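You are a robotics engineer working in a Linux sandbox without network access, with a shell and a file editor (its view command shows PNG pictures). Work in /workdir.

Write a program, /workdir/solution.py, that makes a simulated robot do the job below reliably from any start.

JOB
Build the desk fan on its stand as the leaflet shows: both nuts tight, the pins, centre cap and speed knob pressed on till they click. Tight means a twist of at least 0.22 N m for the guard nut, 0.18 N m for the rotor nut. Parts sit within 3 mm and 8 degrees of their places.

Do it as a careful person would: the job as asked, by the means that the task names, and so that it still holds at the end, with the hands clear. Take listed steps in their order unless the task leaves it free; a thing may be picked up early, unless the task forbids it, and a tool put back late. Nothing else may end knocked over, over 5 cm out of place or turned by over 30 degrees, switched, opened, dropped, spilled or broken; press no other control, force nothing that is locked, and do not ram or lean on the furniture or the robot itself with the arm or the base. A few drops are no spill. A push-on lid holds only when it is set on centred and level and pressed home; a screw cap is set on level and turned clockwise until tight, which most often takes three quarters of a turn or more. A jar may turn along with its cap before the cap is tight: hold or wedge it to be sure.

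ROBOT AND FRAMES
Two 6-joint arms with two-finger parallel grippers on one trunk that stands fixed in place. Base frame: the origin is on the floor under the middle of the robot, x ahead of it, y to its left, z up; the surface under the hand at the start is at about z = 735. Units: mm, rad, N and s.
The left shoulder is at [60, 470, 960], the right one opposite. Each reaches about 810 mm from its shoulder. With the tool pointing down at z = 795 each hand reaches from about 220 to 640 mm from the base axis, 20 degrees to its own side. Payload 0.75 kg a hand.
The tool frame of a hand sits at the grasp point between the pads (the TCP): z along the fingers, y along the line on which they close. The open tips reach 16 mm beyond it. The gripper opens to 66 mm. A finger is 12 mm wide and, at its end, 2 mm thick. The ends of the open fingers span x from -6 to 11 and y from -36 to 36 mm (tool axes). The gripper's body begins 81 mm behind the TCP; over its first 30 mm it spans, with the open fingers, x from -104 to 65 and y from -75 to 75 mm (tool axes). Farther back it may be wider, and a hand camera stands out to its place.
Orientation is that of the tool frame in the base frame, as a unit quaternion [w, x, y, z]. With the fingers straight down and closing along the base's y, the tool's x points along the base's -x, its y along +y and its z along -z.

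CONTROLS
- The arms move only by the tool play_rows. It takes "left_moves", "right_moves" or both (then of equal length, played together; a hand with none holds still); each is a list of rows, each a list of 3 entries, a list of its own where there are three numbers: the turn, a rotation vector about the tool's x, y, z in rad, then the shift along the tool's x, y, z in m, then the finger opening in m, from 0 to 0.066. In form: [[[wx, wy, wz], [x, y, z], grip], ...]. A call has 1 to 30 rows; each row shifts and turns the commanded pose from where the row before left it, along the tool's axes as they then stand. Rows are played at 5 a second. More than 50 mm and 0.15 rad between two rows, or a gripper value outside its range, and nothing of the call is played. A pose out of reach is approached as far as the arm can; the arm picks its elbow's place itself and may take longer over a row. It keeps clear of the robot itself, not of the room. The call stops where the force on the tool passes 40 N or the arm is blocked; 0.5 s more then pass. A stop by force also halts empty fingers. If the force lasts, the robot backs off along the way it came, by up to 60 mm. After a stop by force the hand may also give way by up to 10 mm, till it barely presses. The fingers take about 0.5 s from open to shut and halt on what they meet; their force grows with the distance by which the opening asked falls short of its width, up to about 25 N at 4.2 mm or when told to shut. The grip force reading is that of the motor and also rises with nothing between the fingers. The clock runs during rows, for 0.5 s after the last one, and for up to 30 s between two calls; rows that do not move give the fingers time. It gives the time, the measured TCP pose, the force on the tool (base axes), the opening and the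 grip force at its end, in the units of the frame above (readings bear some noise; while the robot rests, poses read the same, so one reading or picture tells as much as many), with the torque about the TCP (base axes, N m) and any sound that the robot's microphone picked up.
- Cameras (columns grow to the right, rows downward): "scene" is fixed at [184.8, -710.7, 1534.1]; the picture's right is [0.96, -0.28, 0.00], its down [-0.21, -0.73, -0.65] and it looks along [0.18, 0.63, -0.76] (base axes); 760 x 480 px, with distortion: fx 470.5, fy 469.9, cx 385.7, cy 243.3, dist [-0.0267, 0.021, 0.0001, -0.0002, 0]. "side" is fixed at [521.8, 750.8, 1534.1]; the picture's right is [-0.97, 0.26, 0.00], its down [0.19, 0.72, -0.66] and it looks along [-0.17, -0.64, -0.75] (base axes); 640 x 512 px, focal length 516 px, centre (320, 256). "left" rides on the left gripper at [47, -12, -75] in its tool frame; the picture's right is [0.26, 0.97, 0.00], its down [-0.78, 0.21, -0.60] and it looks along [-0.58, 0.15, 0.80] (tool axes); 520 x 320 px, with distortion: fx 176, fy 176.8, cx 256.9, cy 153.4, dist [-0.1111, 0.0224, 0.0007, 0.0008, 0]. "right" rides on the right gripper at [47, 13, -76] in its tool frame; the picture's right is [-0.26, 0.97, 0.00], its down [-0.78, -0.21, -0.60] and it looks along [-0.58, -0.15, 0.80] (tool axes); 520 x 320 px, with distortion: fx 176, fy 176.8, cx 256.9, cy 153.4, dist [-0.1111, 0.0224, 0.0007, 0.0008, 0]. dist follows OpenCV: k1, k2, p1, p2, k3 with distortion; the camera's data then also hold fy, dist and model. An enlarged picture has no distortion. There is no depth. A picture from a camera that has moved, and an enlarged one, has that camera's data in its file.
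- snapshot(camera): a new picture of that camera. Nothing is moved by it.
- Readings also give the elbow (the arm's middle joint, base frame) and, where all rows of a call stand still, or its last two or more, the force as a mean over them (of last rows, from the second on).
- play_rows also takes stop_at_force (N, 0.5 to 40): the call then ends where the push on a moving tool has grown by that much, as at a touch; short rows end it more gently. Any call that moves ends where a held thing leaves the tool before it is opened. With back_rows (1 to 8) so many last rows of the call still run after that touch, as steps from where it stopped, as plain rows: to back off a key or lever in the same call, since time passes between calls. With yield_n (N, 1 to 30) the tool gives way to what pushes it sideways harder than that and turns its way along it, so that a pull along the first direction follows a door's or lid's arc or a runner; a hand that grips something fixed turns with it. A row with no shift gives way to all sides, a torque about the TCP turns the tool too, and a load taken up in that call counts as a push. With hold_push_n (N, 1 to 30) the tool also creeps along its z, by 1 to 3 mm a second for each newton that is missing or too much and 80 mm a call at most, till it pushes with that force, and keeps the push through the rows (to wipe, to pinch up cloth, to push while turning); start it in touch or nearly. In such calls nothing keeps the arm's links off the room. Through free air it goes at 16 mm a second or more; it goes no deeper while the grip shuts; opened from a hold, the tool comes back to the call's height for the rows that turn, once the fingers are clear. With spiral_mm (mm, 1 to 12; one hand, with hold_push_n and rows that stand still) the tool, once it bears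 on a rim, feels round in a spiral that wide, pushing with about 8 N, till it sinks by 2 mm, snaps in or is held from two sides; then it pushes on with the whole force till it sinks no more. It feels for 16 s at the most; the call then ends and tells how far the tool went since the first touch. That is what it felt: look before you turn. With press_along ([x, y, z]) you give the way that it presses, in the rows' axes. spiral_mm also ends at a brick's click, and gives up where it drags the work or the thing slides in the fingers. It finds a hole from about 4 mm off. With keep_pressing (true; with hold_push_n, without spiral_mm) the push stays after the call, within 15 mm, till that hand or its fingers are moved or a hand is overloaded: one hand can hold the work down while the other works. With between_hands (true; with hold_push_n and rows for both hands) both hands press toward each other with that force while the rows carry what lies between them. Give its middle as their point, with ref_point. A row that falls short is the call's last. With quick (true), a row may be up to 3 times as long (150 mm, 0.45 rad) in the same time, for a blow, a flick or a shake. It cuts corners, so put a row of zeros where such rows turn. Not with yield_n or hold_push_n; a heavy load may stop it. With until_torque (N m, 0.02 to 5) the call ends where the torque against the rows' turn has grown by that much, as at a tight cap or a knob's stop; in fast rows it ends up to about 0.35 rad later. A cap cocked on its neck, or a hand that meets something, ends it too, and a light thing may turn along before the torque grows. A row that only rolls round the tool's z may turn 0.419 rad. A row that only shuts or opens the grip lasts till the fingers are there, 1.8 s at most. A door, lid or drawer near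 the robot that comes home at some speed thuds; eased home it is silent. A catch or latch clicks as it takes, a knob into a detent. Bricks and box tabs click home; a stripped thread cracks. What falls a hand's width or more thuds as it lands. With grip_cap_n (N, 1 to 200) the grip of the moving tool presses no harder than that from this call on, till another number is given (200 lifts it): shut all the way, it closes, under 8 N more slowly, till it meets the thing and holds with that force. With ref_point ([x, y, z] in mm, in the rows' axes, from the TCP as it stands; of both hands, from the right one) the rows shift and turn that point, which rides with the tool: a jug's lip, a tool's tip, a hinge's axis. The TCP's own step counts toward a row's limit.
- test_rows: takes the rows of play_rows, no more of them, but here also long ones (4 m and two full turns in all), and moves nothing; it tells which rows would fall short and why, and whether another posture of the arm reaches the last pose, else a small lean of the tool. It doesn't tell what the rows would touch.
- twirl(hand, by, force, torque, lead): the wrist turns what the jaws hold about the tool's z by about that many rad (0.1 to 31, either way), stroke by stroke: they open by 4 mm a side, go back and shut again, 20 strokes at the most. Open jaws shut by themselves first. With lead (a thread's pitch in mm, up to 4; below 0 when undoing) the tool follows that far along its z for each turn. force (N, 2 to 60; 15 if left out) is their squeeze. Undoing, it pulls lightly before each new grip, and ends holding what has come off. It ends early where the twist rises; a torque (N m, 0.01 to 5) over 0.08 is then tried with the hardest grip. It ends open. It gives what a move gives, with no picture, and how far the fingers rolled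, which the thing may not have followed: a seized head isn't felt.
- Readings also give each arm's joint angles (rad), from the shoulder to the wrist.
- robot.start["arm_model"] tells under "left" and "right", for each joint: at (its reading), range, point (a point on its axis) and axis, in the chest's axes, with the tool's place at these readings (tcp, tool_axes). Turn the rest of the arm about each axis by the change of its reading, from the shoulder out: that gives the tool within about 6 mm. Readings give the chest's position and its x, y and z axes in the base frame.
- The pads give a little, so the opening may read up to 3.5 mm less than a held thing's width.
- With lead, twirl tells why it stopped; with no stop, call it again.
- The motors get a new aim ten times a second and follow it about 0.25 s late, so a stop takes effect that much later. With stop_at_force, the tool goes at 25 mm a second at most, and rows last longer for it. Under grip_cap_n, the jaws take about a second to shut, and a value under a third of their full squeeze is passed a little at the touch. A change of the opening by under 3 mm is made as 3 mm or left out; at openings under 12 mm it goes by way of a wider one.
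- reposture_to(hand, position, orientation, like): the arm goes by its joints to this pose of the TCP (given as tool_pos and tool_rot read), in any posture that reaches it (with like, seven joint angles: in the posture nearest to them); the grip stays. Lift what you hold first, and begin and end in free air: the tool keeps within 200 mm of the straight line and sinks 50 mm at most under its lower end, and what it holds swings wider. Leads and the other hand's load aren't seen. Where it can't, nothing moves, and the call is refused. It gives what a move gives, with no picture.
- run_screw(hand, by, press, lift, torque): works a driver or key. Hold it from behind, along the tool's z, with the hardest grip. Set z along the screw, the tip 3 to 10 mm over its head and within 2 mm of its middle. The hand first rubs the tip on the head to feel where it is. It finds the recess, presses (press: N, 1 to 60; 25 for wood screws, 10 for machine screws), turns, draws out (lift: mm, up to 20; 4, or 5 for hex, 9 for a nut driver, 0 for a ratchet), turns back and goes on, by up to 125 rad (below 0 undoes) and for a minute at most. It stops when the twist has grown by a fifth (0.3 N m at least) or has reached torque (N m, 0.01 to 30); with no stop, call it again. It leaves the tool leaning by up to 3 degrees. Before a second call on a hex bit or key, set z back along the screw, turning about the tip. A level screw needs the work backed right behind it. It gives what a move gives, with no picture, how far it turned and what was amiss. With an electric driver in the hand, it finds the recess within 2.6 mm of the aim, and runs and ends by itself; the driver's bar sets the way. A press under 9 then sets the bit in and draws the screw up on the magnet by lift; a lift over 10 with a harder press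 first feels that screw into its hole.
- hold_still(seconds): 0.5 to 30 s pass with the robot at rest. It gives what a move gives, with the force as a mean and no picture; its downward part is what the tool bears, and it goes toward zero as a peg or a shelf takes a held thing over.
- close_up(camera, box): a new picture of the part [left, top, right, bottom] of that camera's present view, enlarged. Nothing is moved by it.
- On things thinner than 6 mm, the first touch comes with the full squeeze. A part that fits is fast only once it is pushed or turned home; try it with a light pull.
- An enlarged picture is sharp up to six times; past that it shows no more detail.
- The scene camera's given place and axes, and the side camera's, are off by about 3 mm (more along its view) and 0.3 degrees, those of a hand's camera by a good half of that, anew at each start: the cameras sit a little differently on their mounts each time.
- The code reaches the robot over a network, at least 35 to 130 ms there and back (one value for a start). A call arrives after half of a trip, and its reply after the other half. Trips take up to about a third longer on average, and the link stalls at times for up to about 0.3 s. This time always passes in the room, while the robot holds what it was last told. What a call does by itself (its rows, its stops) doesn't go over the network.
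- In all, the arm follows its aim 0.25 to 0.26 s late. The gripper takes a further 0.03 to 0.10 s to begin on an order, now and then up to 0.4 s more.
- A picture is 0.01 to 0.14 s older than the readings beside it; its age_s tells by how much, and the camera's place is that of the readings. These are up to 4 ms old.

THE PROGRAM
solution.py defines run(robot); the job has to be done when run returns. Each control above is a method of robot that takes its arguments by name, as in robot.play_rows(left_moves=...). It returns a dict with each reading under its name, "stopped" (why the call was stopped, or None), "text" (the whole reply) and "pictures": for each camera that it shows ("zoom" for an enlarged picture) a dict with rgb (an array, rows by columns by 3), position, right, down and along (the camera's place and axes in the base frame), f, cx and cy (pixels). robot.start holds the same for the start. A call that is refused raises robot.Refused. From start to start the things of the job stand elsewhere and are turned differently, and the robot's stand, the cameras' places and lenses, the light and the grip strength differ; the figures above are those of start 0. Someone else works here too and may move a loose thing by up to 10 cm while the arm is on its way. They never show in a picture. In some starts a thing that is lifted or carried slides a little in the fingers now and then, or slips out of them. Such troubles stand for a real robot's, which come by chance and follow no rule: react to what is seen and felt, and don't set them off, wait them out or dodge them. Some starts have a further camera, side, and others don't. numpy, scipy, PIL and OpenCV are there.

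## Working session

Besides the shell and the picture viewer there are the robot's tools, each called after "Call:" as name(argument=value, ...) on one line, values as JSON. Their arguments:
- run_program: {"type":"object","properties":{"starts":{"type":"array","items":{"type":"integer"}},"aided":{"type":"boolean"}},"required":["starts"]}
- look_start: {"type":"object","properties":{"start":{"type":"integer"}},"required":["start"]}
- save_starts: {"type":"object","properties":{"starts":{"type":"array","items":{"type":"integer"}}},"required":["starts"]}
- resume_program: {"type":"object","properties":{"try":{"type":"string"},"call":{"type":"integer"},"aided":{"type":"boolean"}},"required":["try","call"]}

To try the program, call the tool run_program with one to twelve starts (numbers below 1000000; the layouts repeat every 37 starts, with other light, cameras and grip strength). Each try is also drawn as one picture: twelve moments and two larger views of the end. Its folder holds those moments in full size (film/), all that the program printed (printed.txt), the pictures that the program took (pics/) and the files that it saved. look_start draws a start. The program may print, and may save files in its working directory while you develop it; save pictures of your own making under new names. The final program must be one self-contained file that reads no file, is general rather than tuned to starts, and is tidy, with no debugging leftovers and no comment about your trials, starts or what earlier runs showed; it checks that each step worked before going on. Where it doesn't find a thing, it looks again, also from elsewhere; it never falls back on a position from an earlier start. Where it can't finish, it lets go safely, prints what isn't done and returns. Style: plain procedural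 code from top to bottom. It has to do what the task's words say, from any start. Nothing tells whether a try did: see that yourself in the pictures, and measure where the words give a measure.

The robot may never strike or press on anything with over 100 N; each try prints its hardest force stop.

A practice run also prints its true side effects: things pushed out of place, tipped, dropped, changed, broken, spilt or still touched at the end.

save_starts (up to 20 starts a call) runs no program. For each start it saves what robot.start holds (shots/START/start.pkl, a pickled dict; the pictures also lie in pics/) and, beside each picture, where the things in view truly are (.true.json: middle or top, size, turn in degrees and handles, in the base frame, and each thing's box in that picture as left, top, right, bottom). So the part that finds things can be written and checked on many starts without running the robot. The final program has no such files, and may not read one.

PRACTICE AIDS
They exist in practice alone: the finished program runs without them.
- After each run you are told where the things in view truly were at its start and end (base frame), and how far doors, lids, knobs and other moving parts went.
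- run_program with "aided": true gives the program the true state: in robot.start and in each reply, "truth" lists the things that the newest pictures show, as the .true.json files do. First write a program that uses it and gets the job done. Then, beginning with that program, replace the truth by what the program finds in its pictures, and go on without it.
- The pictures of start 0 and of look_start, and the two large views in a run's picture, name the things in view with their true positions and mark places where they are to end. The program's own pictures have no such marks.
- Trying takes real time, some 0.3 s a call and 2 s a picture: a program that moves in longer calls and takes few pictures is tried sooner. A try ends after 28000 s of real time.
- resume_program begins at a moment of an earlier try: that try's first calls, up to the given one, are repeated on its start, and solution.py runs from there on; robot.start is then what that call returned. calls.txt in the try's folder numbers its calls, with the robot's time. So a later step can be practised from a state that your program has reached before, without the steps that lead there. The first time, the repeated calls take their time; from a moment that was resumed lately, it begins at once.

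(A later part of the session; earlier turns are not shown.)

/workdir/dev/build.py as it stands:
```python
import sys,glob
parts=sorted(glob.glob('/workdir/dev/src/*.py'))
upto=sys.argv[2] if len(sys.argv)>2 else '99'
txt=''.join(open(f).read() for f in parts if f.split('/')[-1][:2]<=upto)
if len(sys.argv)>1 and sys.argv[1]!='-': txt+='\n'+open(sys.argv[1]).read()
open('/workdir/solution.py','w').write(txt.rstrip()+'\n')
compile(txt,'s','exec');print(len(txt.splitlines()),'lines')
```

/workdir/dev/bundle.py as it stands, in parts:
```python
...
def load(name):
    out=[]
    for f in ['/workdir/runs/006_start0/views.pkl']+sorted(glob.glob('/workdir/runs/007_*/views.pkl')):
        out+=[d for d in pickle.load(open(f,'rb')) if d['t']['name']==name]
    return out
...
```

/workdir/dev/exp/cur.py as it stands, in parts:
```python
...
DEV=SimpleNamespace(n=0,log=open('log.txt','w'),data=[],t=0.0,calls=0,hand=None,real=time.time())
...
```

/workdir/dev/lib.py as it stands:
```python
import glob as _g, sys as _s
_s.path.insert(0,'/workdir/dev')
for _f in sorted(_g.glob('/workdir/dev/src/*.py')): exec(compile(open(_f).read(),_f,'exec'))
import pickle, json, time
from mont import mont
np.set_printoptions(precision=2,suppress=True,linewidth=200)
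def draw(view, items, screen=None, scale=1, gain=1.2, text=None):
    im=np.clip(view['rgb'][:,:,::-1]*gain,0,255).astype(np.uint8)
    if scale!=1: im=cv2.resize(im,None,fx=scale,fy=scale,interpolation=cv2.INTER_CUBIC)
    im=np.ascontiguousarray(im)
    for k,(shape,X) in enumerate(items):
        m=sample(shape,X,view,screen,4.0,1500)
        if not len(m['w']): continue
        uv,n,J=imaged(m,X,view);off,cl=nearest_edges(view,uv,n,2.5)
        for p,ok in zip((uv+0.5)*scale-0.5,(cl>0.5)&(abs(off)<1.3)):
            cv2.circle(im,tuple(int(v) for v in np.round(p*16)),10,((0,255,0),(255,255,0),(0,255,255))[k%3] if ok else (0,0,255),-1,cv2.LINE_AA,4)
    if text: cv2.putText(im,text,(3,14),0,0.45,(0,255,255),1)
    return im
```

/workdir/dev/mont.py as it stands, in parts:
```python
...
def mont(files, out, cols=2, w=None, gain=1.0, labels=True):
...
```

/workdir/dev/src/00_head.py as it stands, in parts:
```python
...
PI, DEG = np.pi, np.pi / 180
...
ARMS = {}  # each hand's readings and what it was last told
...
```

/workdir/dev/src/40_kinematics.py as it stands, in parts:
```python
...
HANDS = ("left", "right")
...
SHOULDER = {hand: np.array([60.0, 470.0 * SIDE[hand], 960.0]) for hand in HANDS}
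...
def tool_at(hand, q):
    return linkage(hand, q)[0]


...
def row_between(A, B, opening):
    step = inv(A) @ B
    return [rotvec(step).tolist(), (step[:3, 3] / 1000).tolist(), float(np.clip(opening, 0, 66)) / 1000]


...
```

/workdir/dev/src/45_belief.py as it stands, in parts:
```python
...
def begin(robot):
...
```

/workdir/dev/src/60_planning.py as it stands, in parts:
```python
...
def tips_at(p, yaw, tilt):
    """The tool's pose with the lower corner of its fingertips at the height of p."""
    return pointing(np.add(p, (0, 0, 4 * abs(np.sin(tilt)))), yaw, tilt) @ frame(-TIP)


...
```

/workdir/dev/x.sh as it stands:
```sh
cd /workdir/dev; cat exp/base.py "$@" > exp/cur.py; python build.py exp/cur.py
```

View /workdir/start0/pics/000_scene.png

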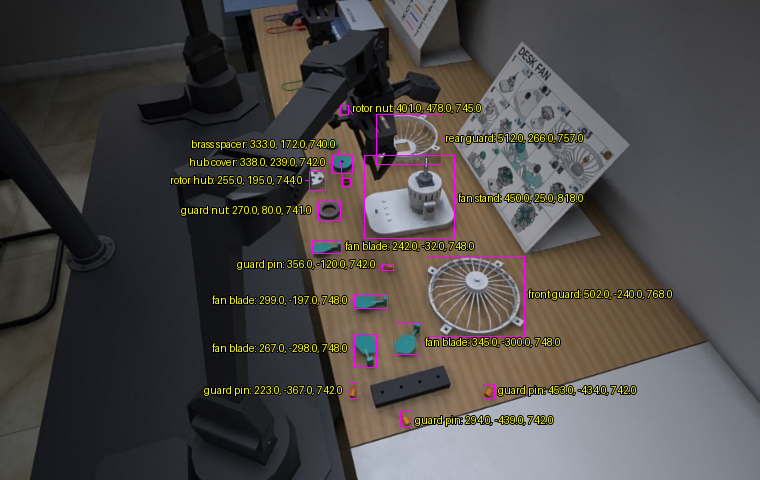

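View /workdir/view/leaflet.png

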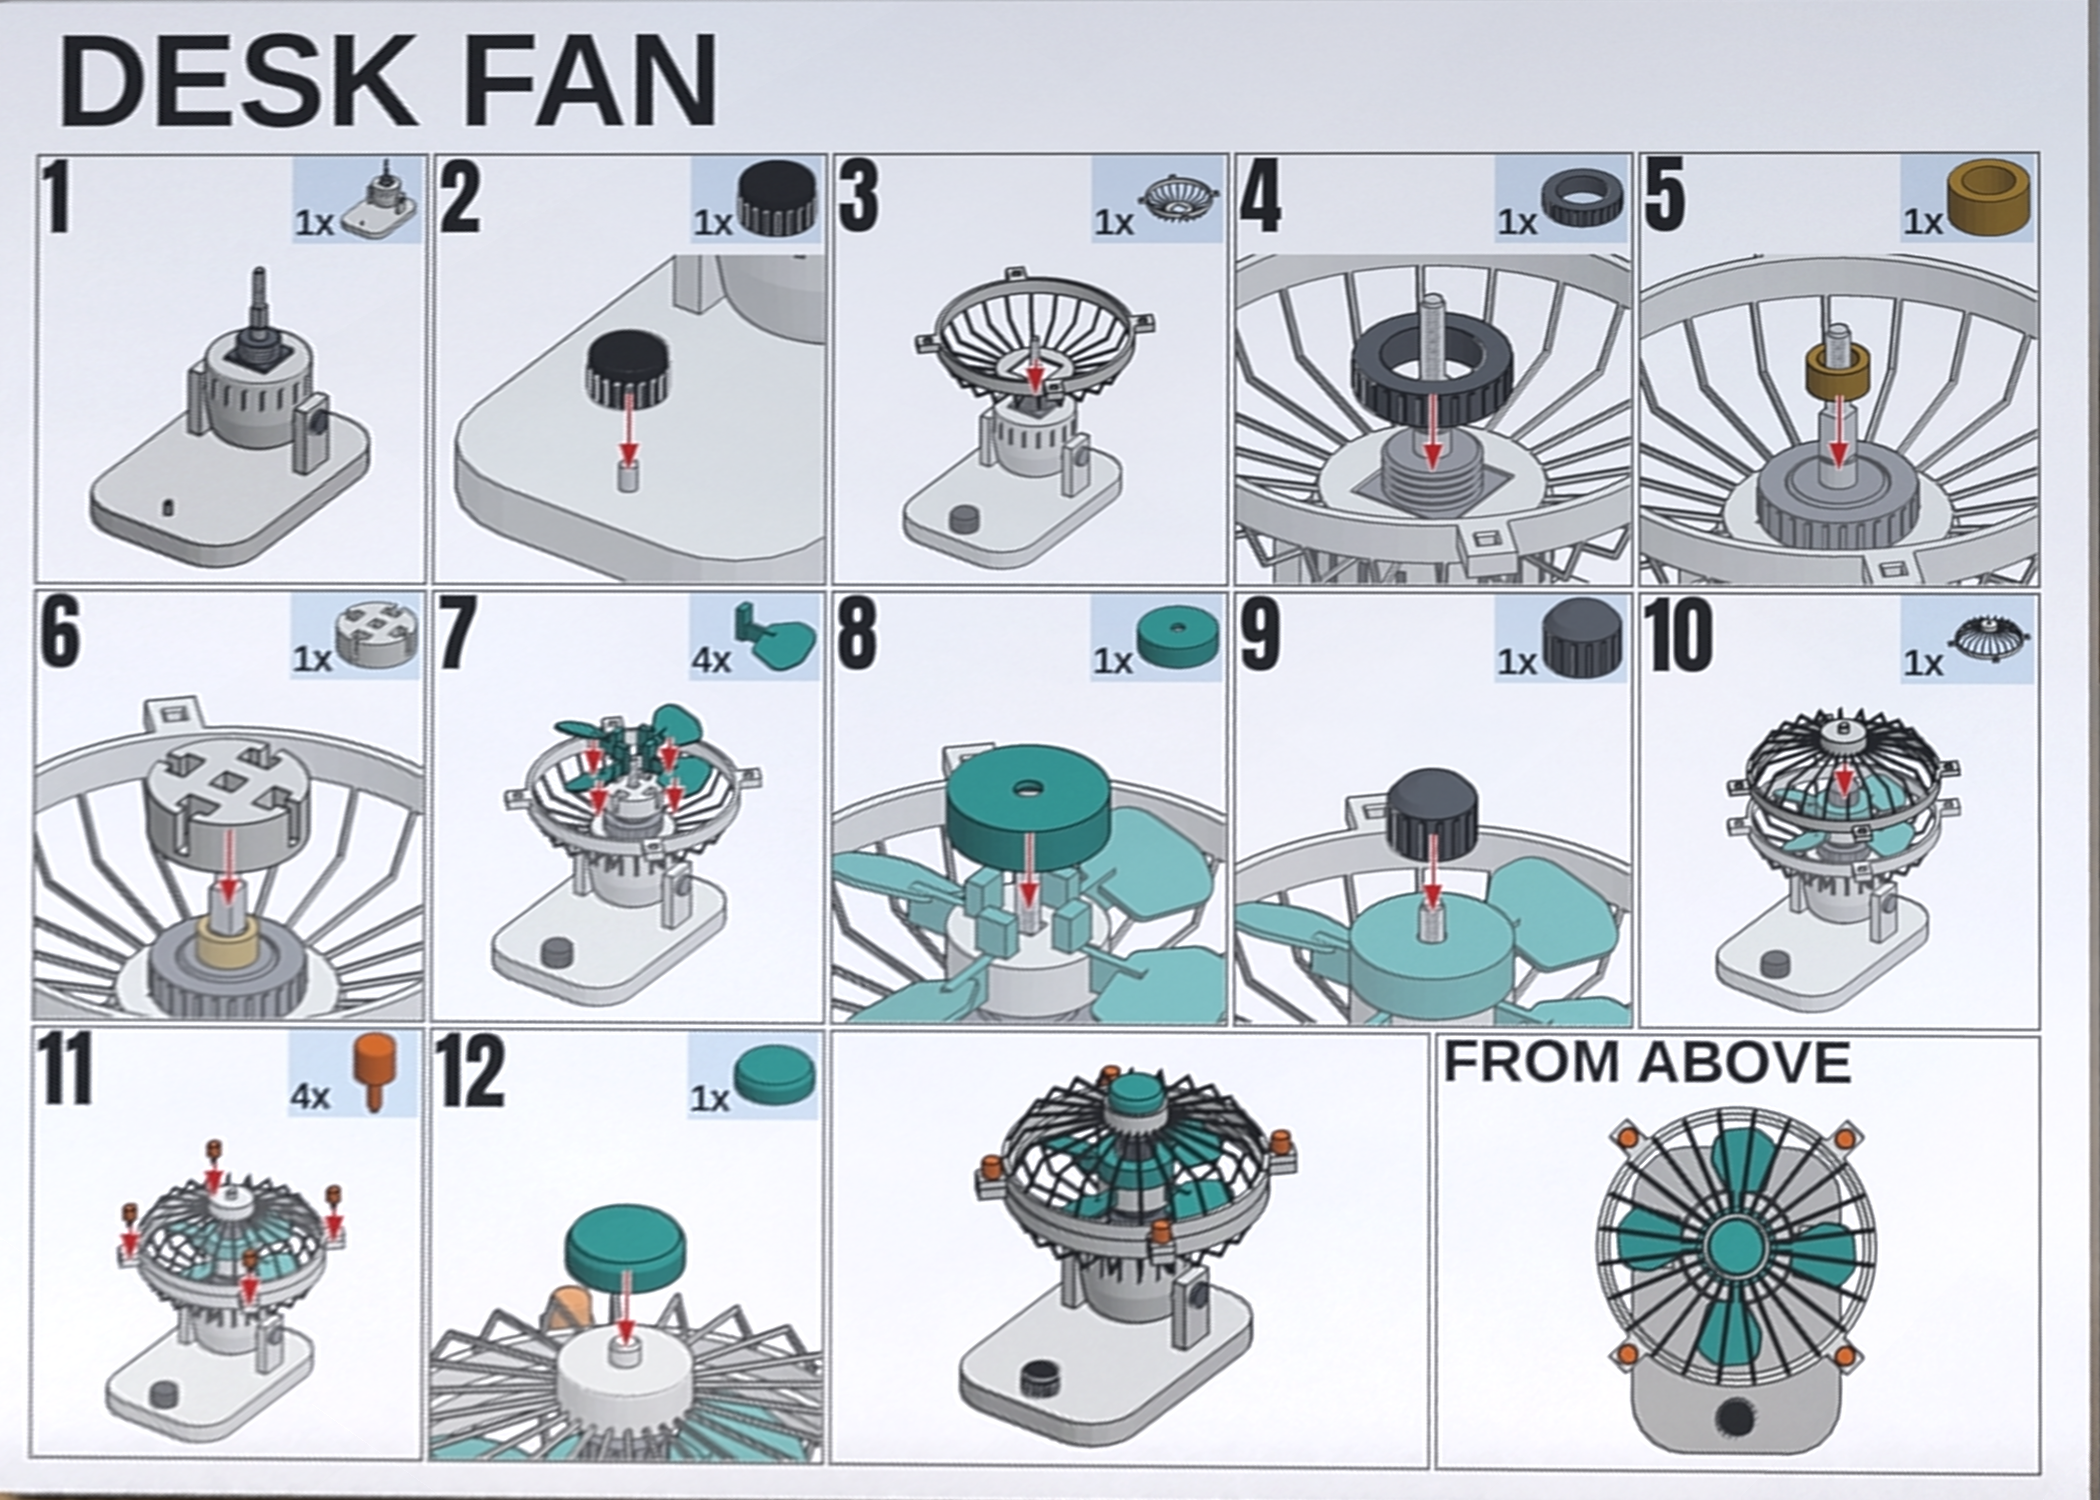

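```bash
cd /workdir; ls runs; ls runs/014_start13 | head -80; sed -n 1,60p runs/014_start13/log.txt; ls runs/014_start13/pics | head -30; cat dev/pmodels.py | head -120; cat dev/bundle.py
```

```text
002_start0
003_start0
004_start0
005_start0
006_start0
007_start13
007_start4
007_start5
008_start0
008_start13
008_start14
008_start17
009_start13
009_start14
010_start14
011_start14
011_start17
012_start17
013_start13
014_start13
014_start17
calls.txt
film
film.png
log.txt
pics
printed.txt
solution.py
state.pkl
v001.jpg
v002.jpg
v003.jpg
v004.jpg
v005.jpg
v006.jpg
v007.jpg
v008.jpg
v009.jpg
v010.jpg
v011.jpg
v012.jpg
v013.jpg
v014.jpg
v015.jpg
v016.jpg
v017.jpg
v018.jpg
v019.jpg
v020.jpg
v021.jpg
v022.jpg
v023.jpg
v024.jpg
v025.jpg
v026.jpg
v027.jpg
v028.jpg
v029.jpg
v030.jpg
v031.jpg
v032.jpg
v033.jpg
v034.jpg
v035.jpg
v036.jpg
v037.jpg
v038.jpg
v039.jpg
v040.jpg
v041.jpg
v042.jpg
v043.jpg
v044.jpg
v045.jpg
v046.jpg
v047.jpg
v048.jpg
v049.jpg
v050.jpg
v051.jpg
v052.jpg
v053.jpg
v054.jpg
v055.jpg
v056.jpg
   0.0 c1   see 001 left left m1.00 n121 s2  [-0.3 -0.8  0.1] [ 0.1  0.1 -0.3]
   0.0 c2   see 002 right right m1.00 n121 s1  [-1.5 -0.9 -0.5] [-0.1  0.1  0. ]
   0.0 c3   see 003 scene stand m0.90 n760 s1  [-3.  -6.2  2.3] [-0.4  0.2  0.3]
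   0.0 c4   see 004 scene knob m0.85 n103 s2  [-0.   6.9  3.6] [0.1 0.1 1.4]
   0.0 c5   see 005 scene cap m0.94 n120 s1  [ 2.3  5.7 -0.5] [ 0.   0.  -3.2]
   0.0 c5 PLAN knob 0.009740636005975627 left tilt 0.004277138836581636
   9.3 c8   see 006 left knob m0.73 n114 s4  [-3.4 -2.4  9.4] [ 1.2 -0.2 -1.6]
  10.9 c10   see 007 left knob m0.70 n223 s5  [-0.2 -0.2 -1.4] [0.4 0.5 2.8]
  15.7 c15 at grasp True tip [427.3 546.3 740.8] w 39.9 F [-7.3 -0.6  1.7] pre [ 1.2  0.9 -1.7]
  17.3 c16 closed tip [427.7 546.5 740.9] w 24.6 F [-5.9 -1.1  1.7] pre [ 0.8  0.7 -1.8]
  18.9 c18   see 008 left knob m0.69 n161 s20  [ 3.8  1.4 -5.1] [ 0.1 -5.2  4.8]
  18.9 c18 shift [-3.88  0.31  4.63  1.21 -5.   -1.27] in hand [-1.19 -0.1  25.53]
  23.2 c20   see 009 left knob m0.70 n198 s1  [ 0.2 -0.  -0.3] [ 0.2 -1.3  3.8]
  23.2 c21   see 010 left stand m0.58 n131 s13  [ 5.8 10.  -1.3] [ 0.7  0.7 -1.9]
  23.2 c22   see 011 scene knob m0.19 n53 s8 BAD [-2.3 -1.8  2.2] [ 0.2 -0.4  0.2]
  23.2 c23   see 012 scene stand m0.88 n600 s3  [-0.  -3.4 -2.2] [-0.1  0.  -0.3]
  26.3 c25   see 013 left knob m0.69 n220 s0  [ 0.  0. -0.] [-0.1  0.1 -0.6]
  26.3 c26   see 014 left stand m0.42 n113 s1 BAD [-0.7 -0.  -0.2] [-0.   0.2  0. ]
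  33.4 c34 settled False 8 knob rel [   0.29 -111.41   30.48] [   0.9    0.8 -148.9]
  34.8 c35 pushed tip [433.8  93.2 769.1] w 24.6 F [ 5.8 -6.2  0.5] pre [ 0.8 -2.3  5.4]
  34.8 c35 knob rel [   1.13 -111.2    22.93] [   0.5    0.2 -148.9]
  34.8 c36   see 015 left knob m0.67 n199 s0  [-0.  -0.  -0.1] [-0.   0.3 -0.7]
  34.8 c37   see 016 left stand m0.49 n111 s2 BAD [-1.1  1.2 -0.4] [ 0.   0.1 -0.6]
  34.8 c37 seen knob rel [   1.13 -111.19   22.85] [   0.5    0.5 -148.9]
  36.5 c38 press tip [434.6  92.9 768.4] w 24.6 F [-0.9  0.3 11.9] pre [-1.8 -0.3 -6.5]
  36.5 c38 knob rel [   0.88 -112.12   22.11] [   0.3   -0.1 -148.8]
  37.9 c39 press tip [436.6  90.7 767.5] w 24.6 F [ 1.4 -2.1 14.3] pre [ -4.7   1.7 -13. ]
  37.9 c39 knob rel [  -1.29 -114.35   21.29] [  -0.6   -0.8 -148.6]
  39.5 c40 press tip [439.   87.7 765.6] w 24.6 F [ 5.9 -5.4 16.2] pre [ -6.3   5.2 -16.1]
  39.5 c40 knob rel [  -4.31 -116.99   19.39] [  -1.7   -1.3 -148.6]
  41.6 c41 press tip [440.   86.6 761.4] w 24.6 F [-1.3  1.6 16.8] pre [ -6.8   6.7 -16.9]
  41.6 c41 knob rel [  -5.42 -118.05   15.28] [  -2.3   -1.5 -148.5]
  43.6 c43 released tip [439.5  86.7 760.7] w 34.5 F [ 1.3 -1.   2.6] pre [0.4 0.  0.7]
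  45.4 c45   see 017 left stand m0.56 n100 s13  [-3.   5.1 -0.5] [ 0.2  0.1 -2.1]
  45.4 c46   see 018 left knob m0.28 n140 s12 BAD [-2.5  5.2  0.2] [-1.8 -2.4 -2.4]
  45.4 c47   see 019 scene stand m0.86 n477 s17  [ 2.  -4.8 -1.8] [-0.   0.   1.6]
  45.4 c48   see 020 scene knob m0.88 n53 s5  [-3.2 -1.2 -0.3] [1.9 1.  0.2]
  45.4 c48 DONE knob rel [  -7.53 -116.37   14.53] [   0.3   -1.3 -148.1]
  45.4 c48 PLAN rear guard 0.07127552255729527 left tilt 0.0
  48.6 c50   see 021 left rear guard m0.90 n680 s57 BAD [ 5.1 -0.2 -7.6] [ 0.7  0.7 -1.1]
  50.5 c52   see 022 left rear guard m0.91 n656 s54 BAD [ 5.3 -0.2 -7.4] [ 0.7  0.6 -1.2]
  54.9 c56 at grasp True tip [542.3 232.  768.3] w 19.5 F [-8.5  4.2  0.4] pre [ 1.   0.9 -0.7]
  56.5 c57 closed tip [542.7 232.2 769.9] w 2.7 F [-11.6   5.5   0.6] pre [ 0.6  0.7 -2.3]
  58.1 c59   see 023 left rear guard m0.96 n537 s41 BAD [ -5.   -2.7 -11.1] [-2.5  0.3  5.7]
  58.1 c59 shift [0. 0. 0. 0. 0. 0.] in hand [ 2.77 88.83 50.1 ]
  61.4 c61   see 024 left rear guard m0.91 n524 s38  [ -3.5   4.4 -11.9] [-0.3  2.9  5.7]
  61.4 c62   see 025 left stand m0.78 n373 s38  [ 7.5  3.7 -5. ] [ 1.5 -0.6 -0.5]
  61.4 c63   see 026 scene rear guard m0.95 n717 s15  [-1.1  0.3  1.4] [-0.5  0.   1.4]
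  61.4 c64   see 027 scene stand m0.89 n739 s4  [-0.1 -2.1 -1.9] [-0.1 -0.  -0. ]
  69.9 c71   see 028 left rear guard m0.73 n579 s5  [ 0.3 -0.1 -0.7] [0.3 0.1 0.3]
  69.9 c72   see 029 left stand m0.75 n423 s23  [ 2.1  1.6 -3.8] [ 0.8 -0.2 -0.3]
  75.5 c78 settled True 6 rear guard rel [-0.31  0.13 99.98] [-0.7  0.4 90.1]
  76.9 c79 pushed tip [240.4  78.1 869.5] w 2.7 F [-0.4 -0.8  4.5] pre [ 0.   3.6 -5.6]
  76.9 c79 rear guard rel [-1.37 -0.03 92.67] [-0.2 -0.1 89.6]
  76.9 c80   see 030 left rear guard m0.91 n556 s1  [ 0.2  0.1 -0.8] [ 0.3  0.1 -0.1]
  76.9 c81   see 031 left stand m0.72 n464 s10  [ 1.   0.2 -2.7] [ 0.4 -0.1 -0.1]
  76.9 c81 seen rear guard rel [-1.25  0.21 93.2 ] [-0.1 -0.2 89.6]
  79.4 c83 released tip [240.6  78.3 870.5] w 12.6 F [ 0.9  1.5 -0.1] pre [-0.4 -0.1  0.1]
  81.2 c85   see 032 left stand m0.77 n482 s9  [ 0.4  0.1 -2.5] [ 0.5  0.  -0. ]
  81.2 c86   see 033 left rear guard m0.86 n648 s0  [-0.3 -0.4 -0.6] [0.  0.3 0. ]
000_left.json
000_left.png
000_right.json
000_right.png
000_scene.json
000_scene.png
000_side.json
000_side.png
001_zoom.json
001_zoom.png
002_zoom.json
002_zoom.png
003_zoom.json
003_zoom.png
004_zoom.json
004_zoom.png
005_zoom.json
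005_zoom.png
009_zoom.json
009_zoom.png
011_zoom.json
011_zoom.png
021_zoom.json
021_zoom.png
023_zoom.json
023_zoom.png
024_zoom.json
024_zoom.png
025_zoom.json
025_zoom.png
from lib import *
O=np.eye(4)
def rr(x,y0,y1,r,z,n=4):
    pts=[]
    for k,(cx,cy) in enumerate(((x-r,y1-r),(-x+r,y1-r),(-x+r,y0+r),(x-r,y0+r))):
        for a in np.linspace(0,PI/2,n+1)+k*PI/2: pts.append([cx+r*np.cos(a),cy+r*np.sin(a),z])
    return np.array(pts)
def m_stand(p):
    s=new_shape()
    add_block(s,rr(p['bx'],p['by0'],p['by1'],p['br'],p['bz0']),(0,0,p['bz1']-p['bz0']),(1,0,1))
    add_disc(s,p['mz0'],p['mz1'],p['mr'],rims=(0,1))
    add_block(s,rectangle(-p['sq'],p['sq'],-p['sq'],p['sq'],p['sz0']),(0,0,p['sz1']-p['sz0']),(2,2,2))
    add_disc(s,p['sz1'],p['cz'],p['cr'],rims=(0,1),weight=2)
    add_disc(s,p['cz'],p['qz0'],p['nr'],rims=(0,0),weight=2)
    add_block(s,rectangle(-p['q'],p['q'],-p['q'],p['q'],p['qz0']),(0,0,p['qz1']-p['qz0']),(1,2,1))
    add_disc(s,p['qz1'],p['tz']-1,p['tr'],rims=(0,0),weight=2); add_loop(s,circle(p['tr1'],p['tz'],24),2)
    add_disc(s,p['pz0'],p['pz1'],p['pr'],y=p['py'],weight=3)
    for sg in (-1,1):
        add_block(s,rectangle(sg*p['yx0'],sg*p['yx1'],-p['yy'],p['yy'],p['pz0']),(0,0,p['yz']-p['pz0']),(0,0.5,0.5))
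        add_tube(s,(sg*p['yx1'],0,p['kz']),(sg*p['kx'],0,p['kz']),p['kr'])
        add_loop(s,circle(p['kr'],sg*p['kx'],24)[:,[2,0,1]]+[0,0,p['kz']],2)
    v=new_shape();add_loop(v,rectangle(-p['vw'],p['vw'],p['vz0'],p['vz1'],p['vr'])[:,[2,0,1]])
    return joined((s,O),(repeated(v,int(p['_vn']),p['va']*DEG),O))
def m_lug(p,z0,z1):
    l=new_shape()
    add_block(l,rectangle(p['ro'],p['l1'],-p['lw'],p['lw'],z0),(0,0,z1-z0-p['hd']),(0,0,0))
    for z in (z0,z1):
        r=rectangle(p['ro'],p['l1'],-p['lw'],p['lw'],z); add_edges(l,r[:3],r[1:],3)
    r=rectangle(p['ro'],p['l1'],-p['lw'],p['lw'],z0)[1:3]; add_edges(l,r,r+[0,0,z1-z0],3)
    add_loop(l,rectangle(p['lh']-p['hw'],p['lh']+p['hw'],-p['hw'],p['hw'],z1),3);add_loop(l,rectangle(p['lh']-p['hi'],p['lh']+p['hi'],-p['hi'],p['hi'],z1-p['hd']),3)
    return repeated(l,4,PI/4)
def m_rear(p):
    s=new_shape()
    add_disc(s,p['rz0'],p['rz1'],p['ro'],p['ri'])
    add_tube(s,(0,0,0),(0,0,p['pz']),p['pr'],bore=p['sq']*1.3);add_loop(s,circle(p['pr'],p['pz']))
    add_loop(s,rectangle(-p['sq'],p['sq'],-p['sq'],p['sq'],p['pz']),3)
    w=new_shape()
    add_tube(w,(p['pr'],0,p['w0z']),(p['w1r'],0,p['w1z']),p['wr'],weight=0.3);add_tube(w,(p['w1r'],0,p['w1z']),(p['w2r'],0,p['rz0']),p['wr'],weight=0.3)
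    return joined((s,O),(repeated(w,24,p['wa']*DEG),O),(m_lug(p,p['lz0'],p['rz1']),O))
def m_front(p):
    s=new_shape()
    add_disc(s,p['rz0'],p['rz1'],p['ro'],p['ri'])
    add_disc(s,p['sz0'],p['rz0'],p['so'],p['si'],rims=(1,0));add_loop(s,circle(p['si'],p['rz0'],96))
    add_disc(s,p['hz0'],p['hz1'],p['hr'],rims=(0.5,1),weight=2);add_disc(s,p['hz1'],p['gz'],p['gr'],weight=2)
    w=new_shape()
    add_tube(w,(p['hr'],0,p['w0z']),(p['w1r'],0,p['w1z']),p['wr'],weight=0.3);add_tube(w,(p['w1r'],0,p['w1z']),(p['w2r'],0,p['rz1']),p['wr'],weight=0.3)
    return joined((s,O),(repeated(w,24,p['wa']*DEG),O),(m_lug(p,p['rz0'],p['lz1']),O))
def m_ring(p):
    s=new_shape();add_disc(s,0,p['h'],p['r'],p.get('ri',0));return s
def m_cover(p):
    s=new_shape();add_disc(s,0,p['h'],p['r']);add_loop(s,circle(p['ri'],p['h'],24),2);return s
def m_cham(p):
    s=new_shape();add_disc(s,0,p['h0'],p['r'],rims=(1,p['_w']));add_tube(s,(0,0,p['h0']),(0,0,p['h']),p['r'],p['r1']);add_loop(s,circle(p['r1'],p['h']));return s
def m_hub(p):
    s=new_shape();add_disc(s,0,p['h'],p['r'],rims=(1,0));add_loop(s,rectangle(-p['sq'],p['sq'],-p['sq'],p['sq'],p['h']),2)
    t=new_shape();e=np.sqrt(p['r']**2-p['n']**2)
    o=np.array([[e,-p['n']],[p['x1'],-p['n']],[p['x1'],-p['w']],[p['x0'],-p['w']],[p['x0'],p['w']],[p['x1'],p['w']],[p['x1'],p['n']],[e,p['n']]])
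    a=np.linspace(np.arcsin(p['n']/p['r']),PI/2-np.arcsin(p['n']/p['r']),10)[1:]
    o=np.c_[np.r_[o,np.c_[np.cos(a),np.sin(a)]*p['r']],np.full(17,p['h'])];add_edges(t,o[:-1],o[1:],1.5)
    f=np.array([[e,-p['n'],p['h']],[e,-p['n'],p['fz']],[e,p['n'],p['fz']],[e,p['n'],p['h']]]);add_edges(t,f[:-1],f[1:])
    return joined((s,O),(repeated(t,4),O))
def m_pin(p):
    s=new_shape();add_disc(s,0,p['h'],p['r']);add_disc(s,p['z1'],0,p['sr'],rims=(0,0));add_tube(s,(0,0,p['z0']),(0,0,p['z1']),p['tr'],p['sr']);add_loop(s,circle(p['tr'],p['z0'],12));return s
def m_blade(p):
    s=new_shape()
    add_block(s,rectangle(-p['rx'],p['rx'],-p['ry'],p['ry'],0),(0,0,p['rz']),(2,2,2))
    add_block(s,rectangle(p['rx'],p['wx'],-p['wy'],p['wy'],p['wz0']),(0,0,p['wz1']-p['wz0']),(0.5,0.5,1))
    o=np.array([[p[f'x{i}'],p[f'y{i}'],-p['t']] for i in range(int(p['_n']))]);b=new_shape();add_block(b,o,(0,0,2*p['t']),(1,0,1))
    return joined((s,O),(b,frame((0,0,p['pz']),rot((p['pa']*DEG,0,0)))))
MOD={'fan stand':(m_stand,dict(bx=68,by0=-135,by1=65,br=30,bz0=2,bz1=18,mz0=60,mz1=95,mr=35,sq=17,sz0=96,sz1=99,cz=110,cr=15,nr=5,qz0=119,qz1=136,q=4,tz=167,tr=4,tr1=3,pz0=20,pz1=30,pr=3,py=-112,yx0=37,yx1=47,yy=13,yz=70,kz=57,kx=50,kr=8,vw=1.2,vz0=68,vz1=86,vr=35.3,va=0,_vn=16)),
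'rear guard':(m_rear,dict(rz0=32,rz1=44.5,ro=91,ri=86,pz=3,pr=34,sq=17.5,w0z=1.5,w1r=76,w1z=3,w2r=88,wr=1,wa=7.5,l1=111,lw=9,lh=101,hw=3.5,hi=2.6,hd=1.2,lz0=37)),
'front guard':(m_front,dict(rz0=4,rz1=12,ro=91,ri=86,sz0=0,so=85.5,si=83,hz0=46,hz1=60,hr=22,gz=67,gr=5,w0z=48,w1r=72,w1z=40,w2r=88,wr=1,wa=7.5,l1=111,lw=9,lh=101,hw=3.5,hi=2.6,hd=1.2,lz1=9)),
'brass spacer':(m_ring,dict(h=10,r=10,ri=6.3)),'guard nut':(m_ring,dict(h=12,r=25,ri=16)),'hub cover':(m_cover,dict(h=15,r=26,ri=4.5)),
'rotor nut':(m_cham,dict(h0=16,h=19,r=14,r1=10,_w=1)),'centre cap':(m_cham,dict(h0=8,h=11,r=18,r1=16.5,_w=1)),'speed knob':(m_cham,dict(h0=15,h=16,r=13,r1=12,_w=0)),
'rotor hub':(m_hub,dict(h=18,r=26,sq=4.5,n=2.2,x0=13.5,x1=21,w=6,fz=4)),
'guard pin':(m_pin,dict(h=12,r=6.5,sr=2.2,z0=-14,z1=-11,tr=1)),
'fan blade':(m_blade,dict(rx=3,ry=5.5,rz=26,wx=27,wy=1.5,wz0=2,wz1=12,t=1,pz=9,pa=20,_n=10,**{f'{c}{i}':v for i,xy in enumerate([(21,-9),(36,-20),(45,-21),(54,-17),(60,-4),(60,6),(53,19),(45,21),(38,20),(21,9)]) for c,v in zip('xy',xy)}))}
import os
if os.path.exists('/workdir/dev/params.json'):
    for k,v in json.load(open('/workdir/dev/params.json')).items(): MOD[k][1].update(v)
def pose0(t):
    n=t['name'];c=np.array(t['centre'],float);y=t.get('yaw',0)*DEG
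    X=upright(c[0],c[1],735,y)
    if n=='fan stand': X=X@upright(0,35)
    if n=='fan blade': X=X@upright(-29,0)
    if n=='guard pin': X=frame((c[0],c[1],741.5),rot((0,0,y))@rot((0,91*DEG,0)))@upright(0,0,1)
    return X
from pmodels import *
import sys,glob
def load(name):
    out=[]
    for f in ['/workdir/runs/006_start0/views.pkl']+sorted(glob.glob('/workdir/runs/007_*/views.pkl')):
        out+=[d for d in pickle.load(open(f,'rb')) if d['t']['name']==name]
    return out
def prior(d):
    X=pose0(d['t'])
    if d['cam'] in('scene','side'): return X,spread([4,4,2.5],[.3,.3,.8])
    return X,spread(4,1)+carried(spread(3,2.5),X[:3,3]-d['T'][:3,3])
def run(name,fixed=(),rounds=5,wide=8,show=9,sd=1.5,thr=0.3):
    f,p=MOD[name];p=dict(p);D=load(name);keys=[k for k in p if k[0]!='_' and k not in fixed];p0=dict(p)
    V=[view_of(d['pic']) for d in D];s=f(p)
    F=[fit(s,*prior(d),[v]) for d,v in zip(D,V)]
    for it,reach in enumerate(np.r_[np.linspace(wide,2.5,rounds),2.5,2.5]):
        s=f(p);S=[f({**p,k:p[k]+0.01}) for k in keys];n=len(keys)
        H=np.eye(n)/sd**2;g=np.array([p0[k]-p[k] for k in keys])/sd**2
        for j,(d,v) in enumerate(zip(D,V)):
            X0,cov=prior(d)
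            F[j]=refine(s,F[j]['pose'],X0,cov,[v],reaches=(4,2.5,2.5)) if it!=rounds-1 else max(F[j],fit(s,X0,cov,[v]),key=lambda r:r['match'])
            X=F[j]['pose']
            if F[j]['match']<thr: continue
            m=sample(s,X,v,None,4.0)
            uv,nn,J=imaged(m,X,v);J=np.einsum('ni,nij->nj',nn,J);off,cl=nearest_edges(v,uv,nn,reach)
            eye=apply(inv(X),v['pose'][:3,3]);K=[]
            for s2 in S:
                e=outline_from(s2,eye)[m['index']];P=e[:,:3]*(1-m['share'])+e[:,3:6]*m['share']
                K.append((((P-m['P'])@X[:3,:3].T)*J[:,:3]).sum(1)/0.01)
            K=np.array(K).T;w=cl/(1+(off/(0.5*reach))**2)**2
            st=np.linalg.inv(cov);A=(J.T*w)@J+st;B=(J.T*w)@K;b=(J.T*w)@off+st@gap(X,X0)
            H+=(K.T*w)@K-B.T@np.linalg.solve(A,B);g+=(K.T*w)@off-B.T@np.linalg.solve(A,b)
        dp=np.linalg.solve(H,g)
        for k,x in zip(keys,dp): p[k]+=x
    print(name,len(D),'views, match',np.round(np.percentile([r['match'] for r in F],[10,50,90]),2),' '.join(f'{k}={p[k]:.2f}' for k in p))
    P=json.load(open('/workdir/dev/params.json')) if os.path.exists('/workdir/dev/params.json') else {}
    P[name]=p;json.dump(P,open('/workdir/dev/params.json','w'));MOD[name][1].update(p)
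    s=f(p);ids=np.linspace(0,len(D)-1,show).astype(int)
    return [draw(V[j],[(s,F[j]['pose'])],text='%d %.2f'%(j,F[j]['match']),scale=640/V[j]['size'][0])[:420] for j in ids],D,V,F
if __name__=='__main__':
    for n,fx in (('brass spacer',()),('guard nut',()),('hub cover',()),('rotor hub',()),('guard pin',()),('rotor nut',()),('centre cap',()),('speed knob',())):
        run(n,fx)
```

```bash
cd /workdir; mkdir -p view; cat > /tmp/k.py <<'E'
import sys; sys.path.insert(0,'/workdir/dev')
from bundle import *
ims=[]
for n in ('speed knob','rotor nut','centre cap'):
    D=load(n); print(n,len(D),[d['cam'] for d in D])
    hs=[d for d in D if d['cam'] in HANDS]
    for d in [hs[i] for i in np.linspace(0,len(hs)-1,3).astype(int)]:
        im=d['pic']['rgb'][:,:,::-1].astype(np.float32)
        im=np.clip(255*(im/255)**0.55*1.1,0,255).astype(np.uint8)
        ims.append(im)
for k in ('009','011','021','025'):
    im=cv2.imread('/workdir/runs/014_start13/pics/%s_zoom.png'%k).astype(np.float32)
    ims.append(np.clip(255*(im/255)**0.55*1.1,0,255).astype(np.uint8)); print(im.shape)
mont(ims[:12],'/workdir/view/a.png',3,600)
E
cd dev; python /tmp/k.py
```

```text
speed knob 5 ['left', 'left', 'left', 'left', 'left']
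rotor nut 13 ['scene', 'side', 'left', 'left', 'left', 'left', 'left', 'scene', 'side', 'scene', 'side', 'scene', 'side']
centre cap 5 ['left', 'left', 'left', 'left', 'left']
(321, 520, 3)
(321, 520, 3)
(321, 520, 3)
(479, 760, 3)
```

View /workdir/view/a.png

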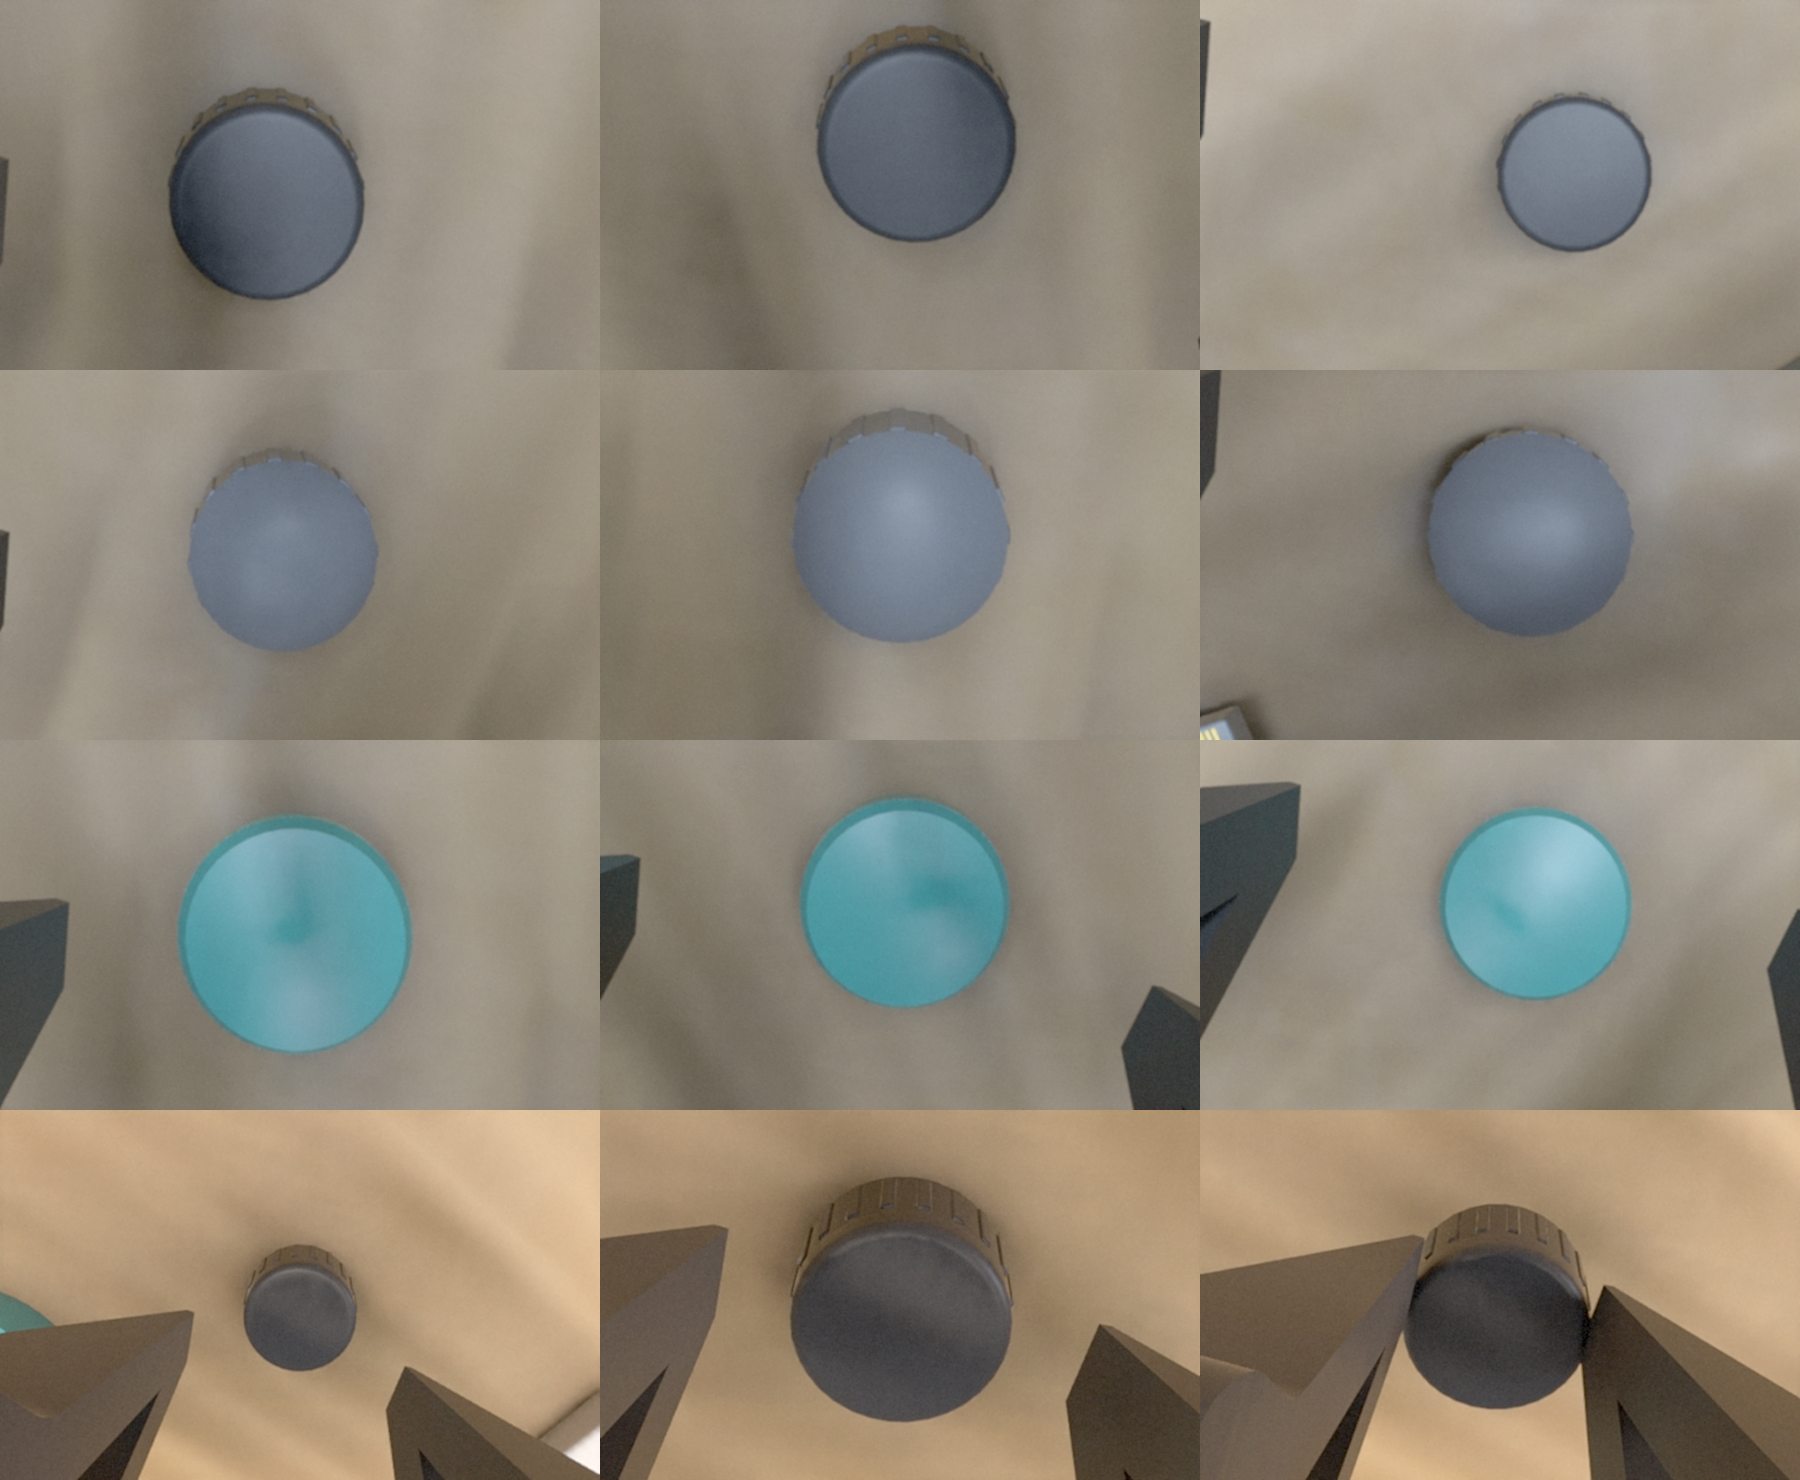

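```bash
cd /workdir/dev; head -24 ../runs/014_start13/calls.txt | cut -c1-150; cat > exp/e7.py <<'E'
def main(robot):
    begin(robot)
    h='left'
    T0=tool_at(h,ARMS[h]['q'])
    first=True
    for az in (0,0.6):
      for z in (5,60,150):
        for yaw in (0,45,90,135,170):
            out=[]
            for tilt in (-30,-15,0,15,30,45):
                Rs=np.arange(400,95,-15)
                poses=[T0]+[tips_at(SHOULDER[h]*[1,1,0]+(R*np.cos(az),R*np.sin(az),735+z),az+yaw*DEG,tilt*DEG) for R in Rs]
                r=robot.test_rows(left_moves=[row_between(A,B,40) for A,B in zip(poses,poses[1:])])
                if first: print(r.keys(),r['text'][:900]);first=False
                print(az,z,yaw,tilt,repr(r['text']),file=DEV.log)
      break
E
./x.sh exp/e7.py
```

```text
1 0.1 s close_up
2 0.3 s close_up
3 0.5 s close_up
4 0.9 s close_up
5 1.2 s close_up
6 6.5 s play_rows
7 9.3 s play_rows
8 9.4 s close_up
9 10.9 s play_rows
10 11.0 s close_up
11 12.4 s play_rows
12 13.2 s play_rows
13 14.0 s play_rows
14 14.9 s play_rows
15 15.7 s play_rows
16 17.3 s play_rows
17 18.9 s play_rows
18 19.0 s close_up
19 23.2 s play_rows
20 23.3 s close_up
21 23.6 s close_up
22 23.8 s close_up
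23 24.1 s close_up
24 26.3 s play_rows
1147 lines
```

Call:
run_program(starts=[13])

```text
start 13: the program ran to its end; ended at 9 s after 90 calls; force stops 0; side effects: none; picture: runs/015_start13/film.png
truly, at the start (base frame, mm): fan stand middle [358.0, 96.0, 818.0], turned 87.0 degrees; rear guard middle [538.0, 321.0, 757.0], turned -102.0 degrees; brass spacer middle [498.0, -29.0, 740.0], turned -123.0 degrees; rotor hub middle [345.0, 282.0, 744.0], turned -91.0 degrees; fan blade middle [342.0, -193.0, 748.0], turned 2.0 degrees; fan blade middle [626.0, 114.0, 748.0], turned -40.0 degrees; fan blade middle [623.0, 26.0, 748.0], turned -11.0 degrees; fan blade middle [535.0, 103.0, 748.0], turned 125.0 degrees; hub cover middle [499.0, 492.0, 742.0], turned 29.0 degrees; front guard middle [528.0, -160.0, 768.0], turned -93.0 degrees; guard nut middle [362.0, 497.0, 741.0], turned -154.0 degrees; rotor nut middle [282.0, 585.0, 745.0], turned 39.0 degrees; guard pin middle [338.0, -75.0, 742.0], turned -160.0 degrees; guard pin middle [281.0, -96.0, 742.0], turned 105.0 degrees; guard pin middle [400.0, -19.0, 742.0], turned 93.0 degrees; guard pin middle [558.0, -335.0, 742.0], turned 126.0 degrees
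truly, at the end (base frame, mm): fan stand middle [358.0, 96.0, 818.0], turned 87.0 degrees; rear guard middle [538.0, 321.0, 757.0], turned -102.0 degrees; brass spacer middle [498.0, -29.0, 740.0], turned -123.0 degrees; rotor hub middle [345.0, 282.0, 744.0], turned -91.0 degrees; fan blade middle [342.0, -193.0, 748.0], turned 2.0 degrees; fan blade middle [626.0, 114.0, 748.0], turned -40.0 degrees; fan blade middle [623.0, 26.0, 748.0], turned -11.0 degrees; fan blade middle [535.0, 103.0, 748.0], turned 125.0 degrees; hub cover middle [499.0, 492.0, 742.0], turned 29.0 degrees; front guard middle [528.0, -160.0, 768.0], turned -93.0 degrees; guard nut middle [362.0, 497.0, 741.0], turned -154.0 degrees; rotor nut middle [282.0, 585.0, 745.0], turned 39.0 degrees; guard pin middle [338.0, -75.0, 742.0], turned -160.0 degrees; guard pin middle [281.0, -96.0, 742.0], turned 105.0 degrees; guard pin middle [400.0, -19.0, 742.0], turned 93.0 degrees; guard pin middle [558.0, -335.0, 742.0], turned 126.0 degrees
dict_keys(['stopped', 'text', 'left hand would fall short', 'pictures']) left hand would fall short: row 21 (row 21: the arm would meet the robot's body; short by 10.0 mm and 0.0 rad; no clear posture reaches the last pose from here)
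```

```bash
cd /workdir; python - <<'E'
import re
rows={}
for l in open('runs/015_start13/log.txt'):
    p=l.split(' ',4)
    if len(p)<5 or not p[0]=='0': continue
    m=re.findall(r'row (\d+): ([^;)]*)',p[4])
    body=[int(a) for a,b in m if 'body' in b]
    oth=set(b for a,b in m if 'body' not in b)
    rows.setdefault((p[1],p[2]),[]).append('%4s%s'%(400-15*(min(body)-1) if body else '-','*' if oth else ' '))
    if oth: last=l
for k,v in rows.items(): print(k,' '.join(v))
print(last[:600])
E
```

```text
('5', '0')  100   130   160   190     -*    -*
('5', '45')  145   145   160   175   205     -*
('5', '90')  175   175   175   175   175   175 
('5', '135')  235   220   175   160   145   130 
('5', '170')  265   250   205   175   130     -*
('60', '0')  115   115   145   175   190     -*
('60', '45')  130   145   160   175   190   205 
('60', '90')  175   175   175   160   160   160 
('60', '135')  205   175   160   145   145   130 
('60', '170')  265   235   190   130   115     -*
('150', '0')  100   100   100   100   145   175 
('150', '45')  115   115   130   130   145   160 
('150', '90')  130   130   130   130   130   130 
('150', '135')  145   130   115   115   115   115 
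('150', '170')  205   145   115   100   100     -*
0 150 170 45 'left hand would fall short: row 18, 19, 20, 21 (row 18: joint 6 at its end (1 is at the shoulder); short by 8.0 mm and 0.017 rad; no clear posture reaches the last pose from here)'
```

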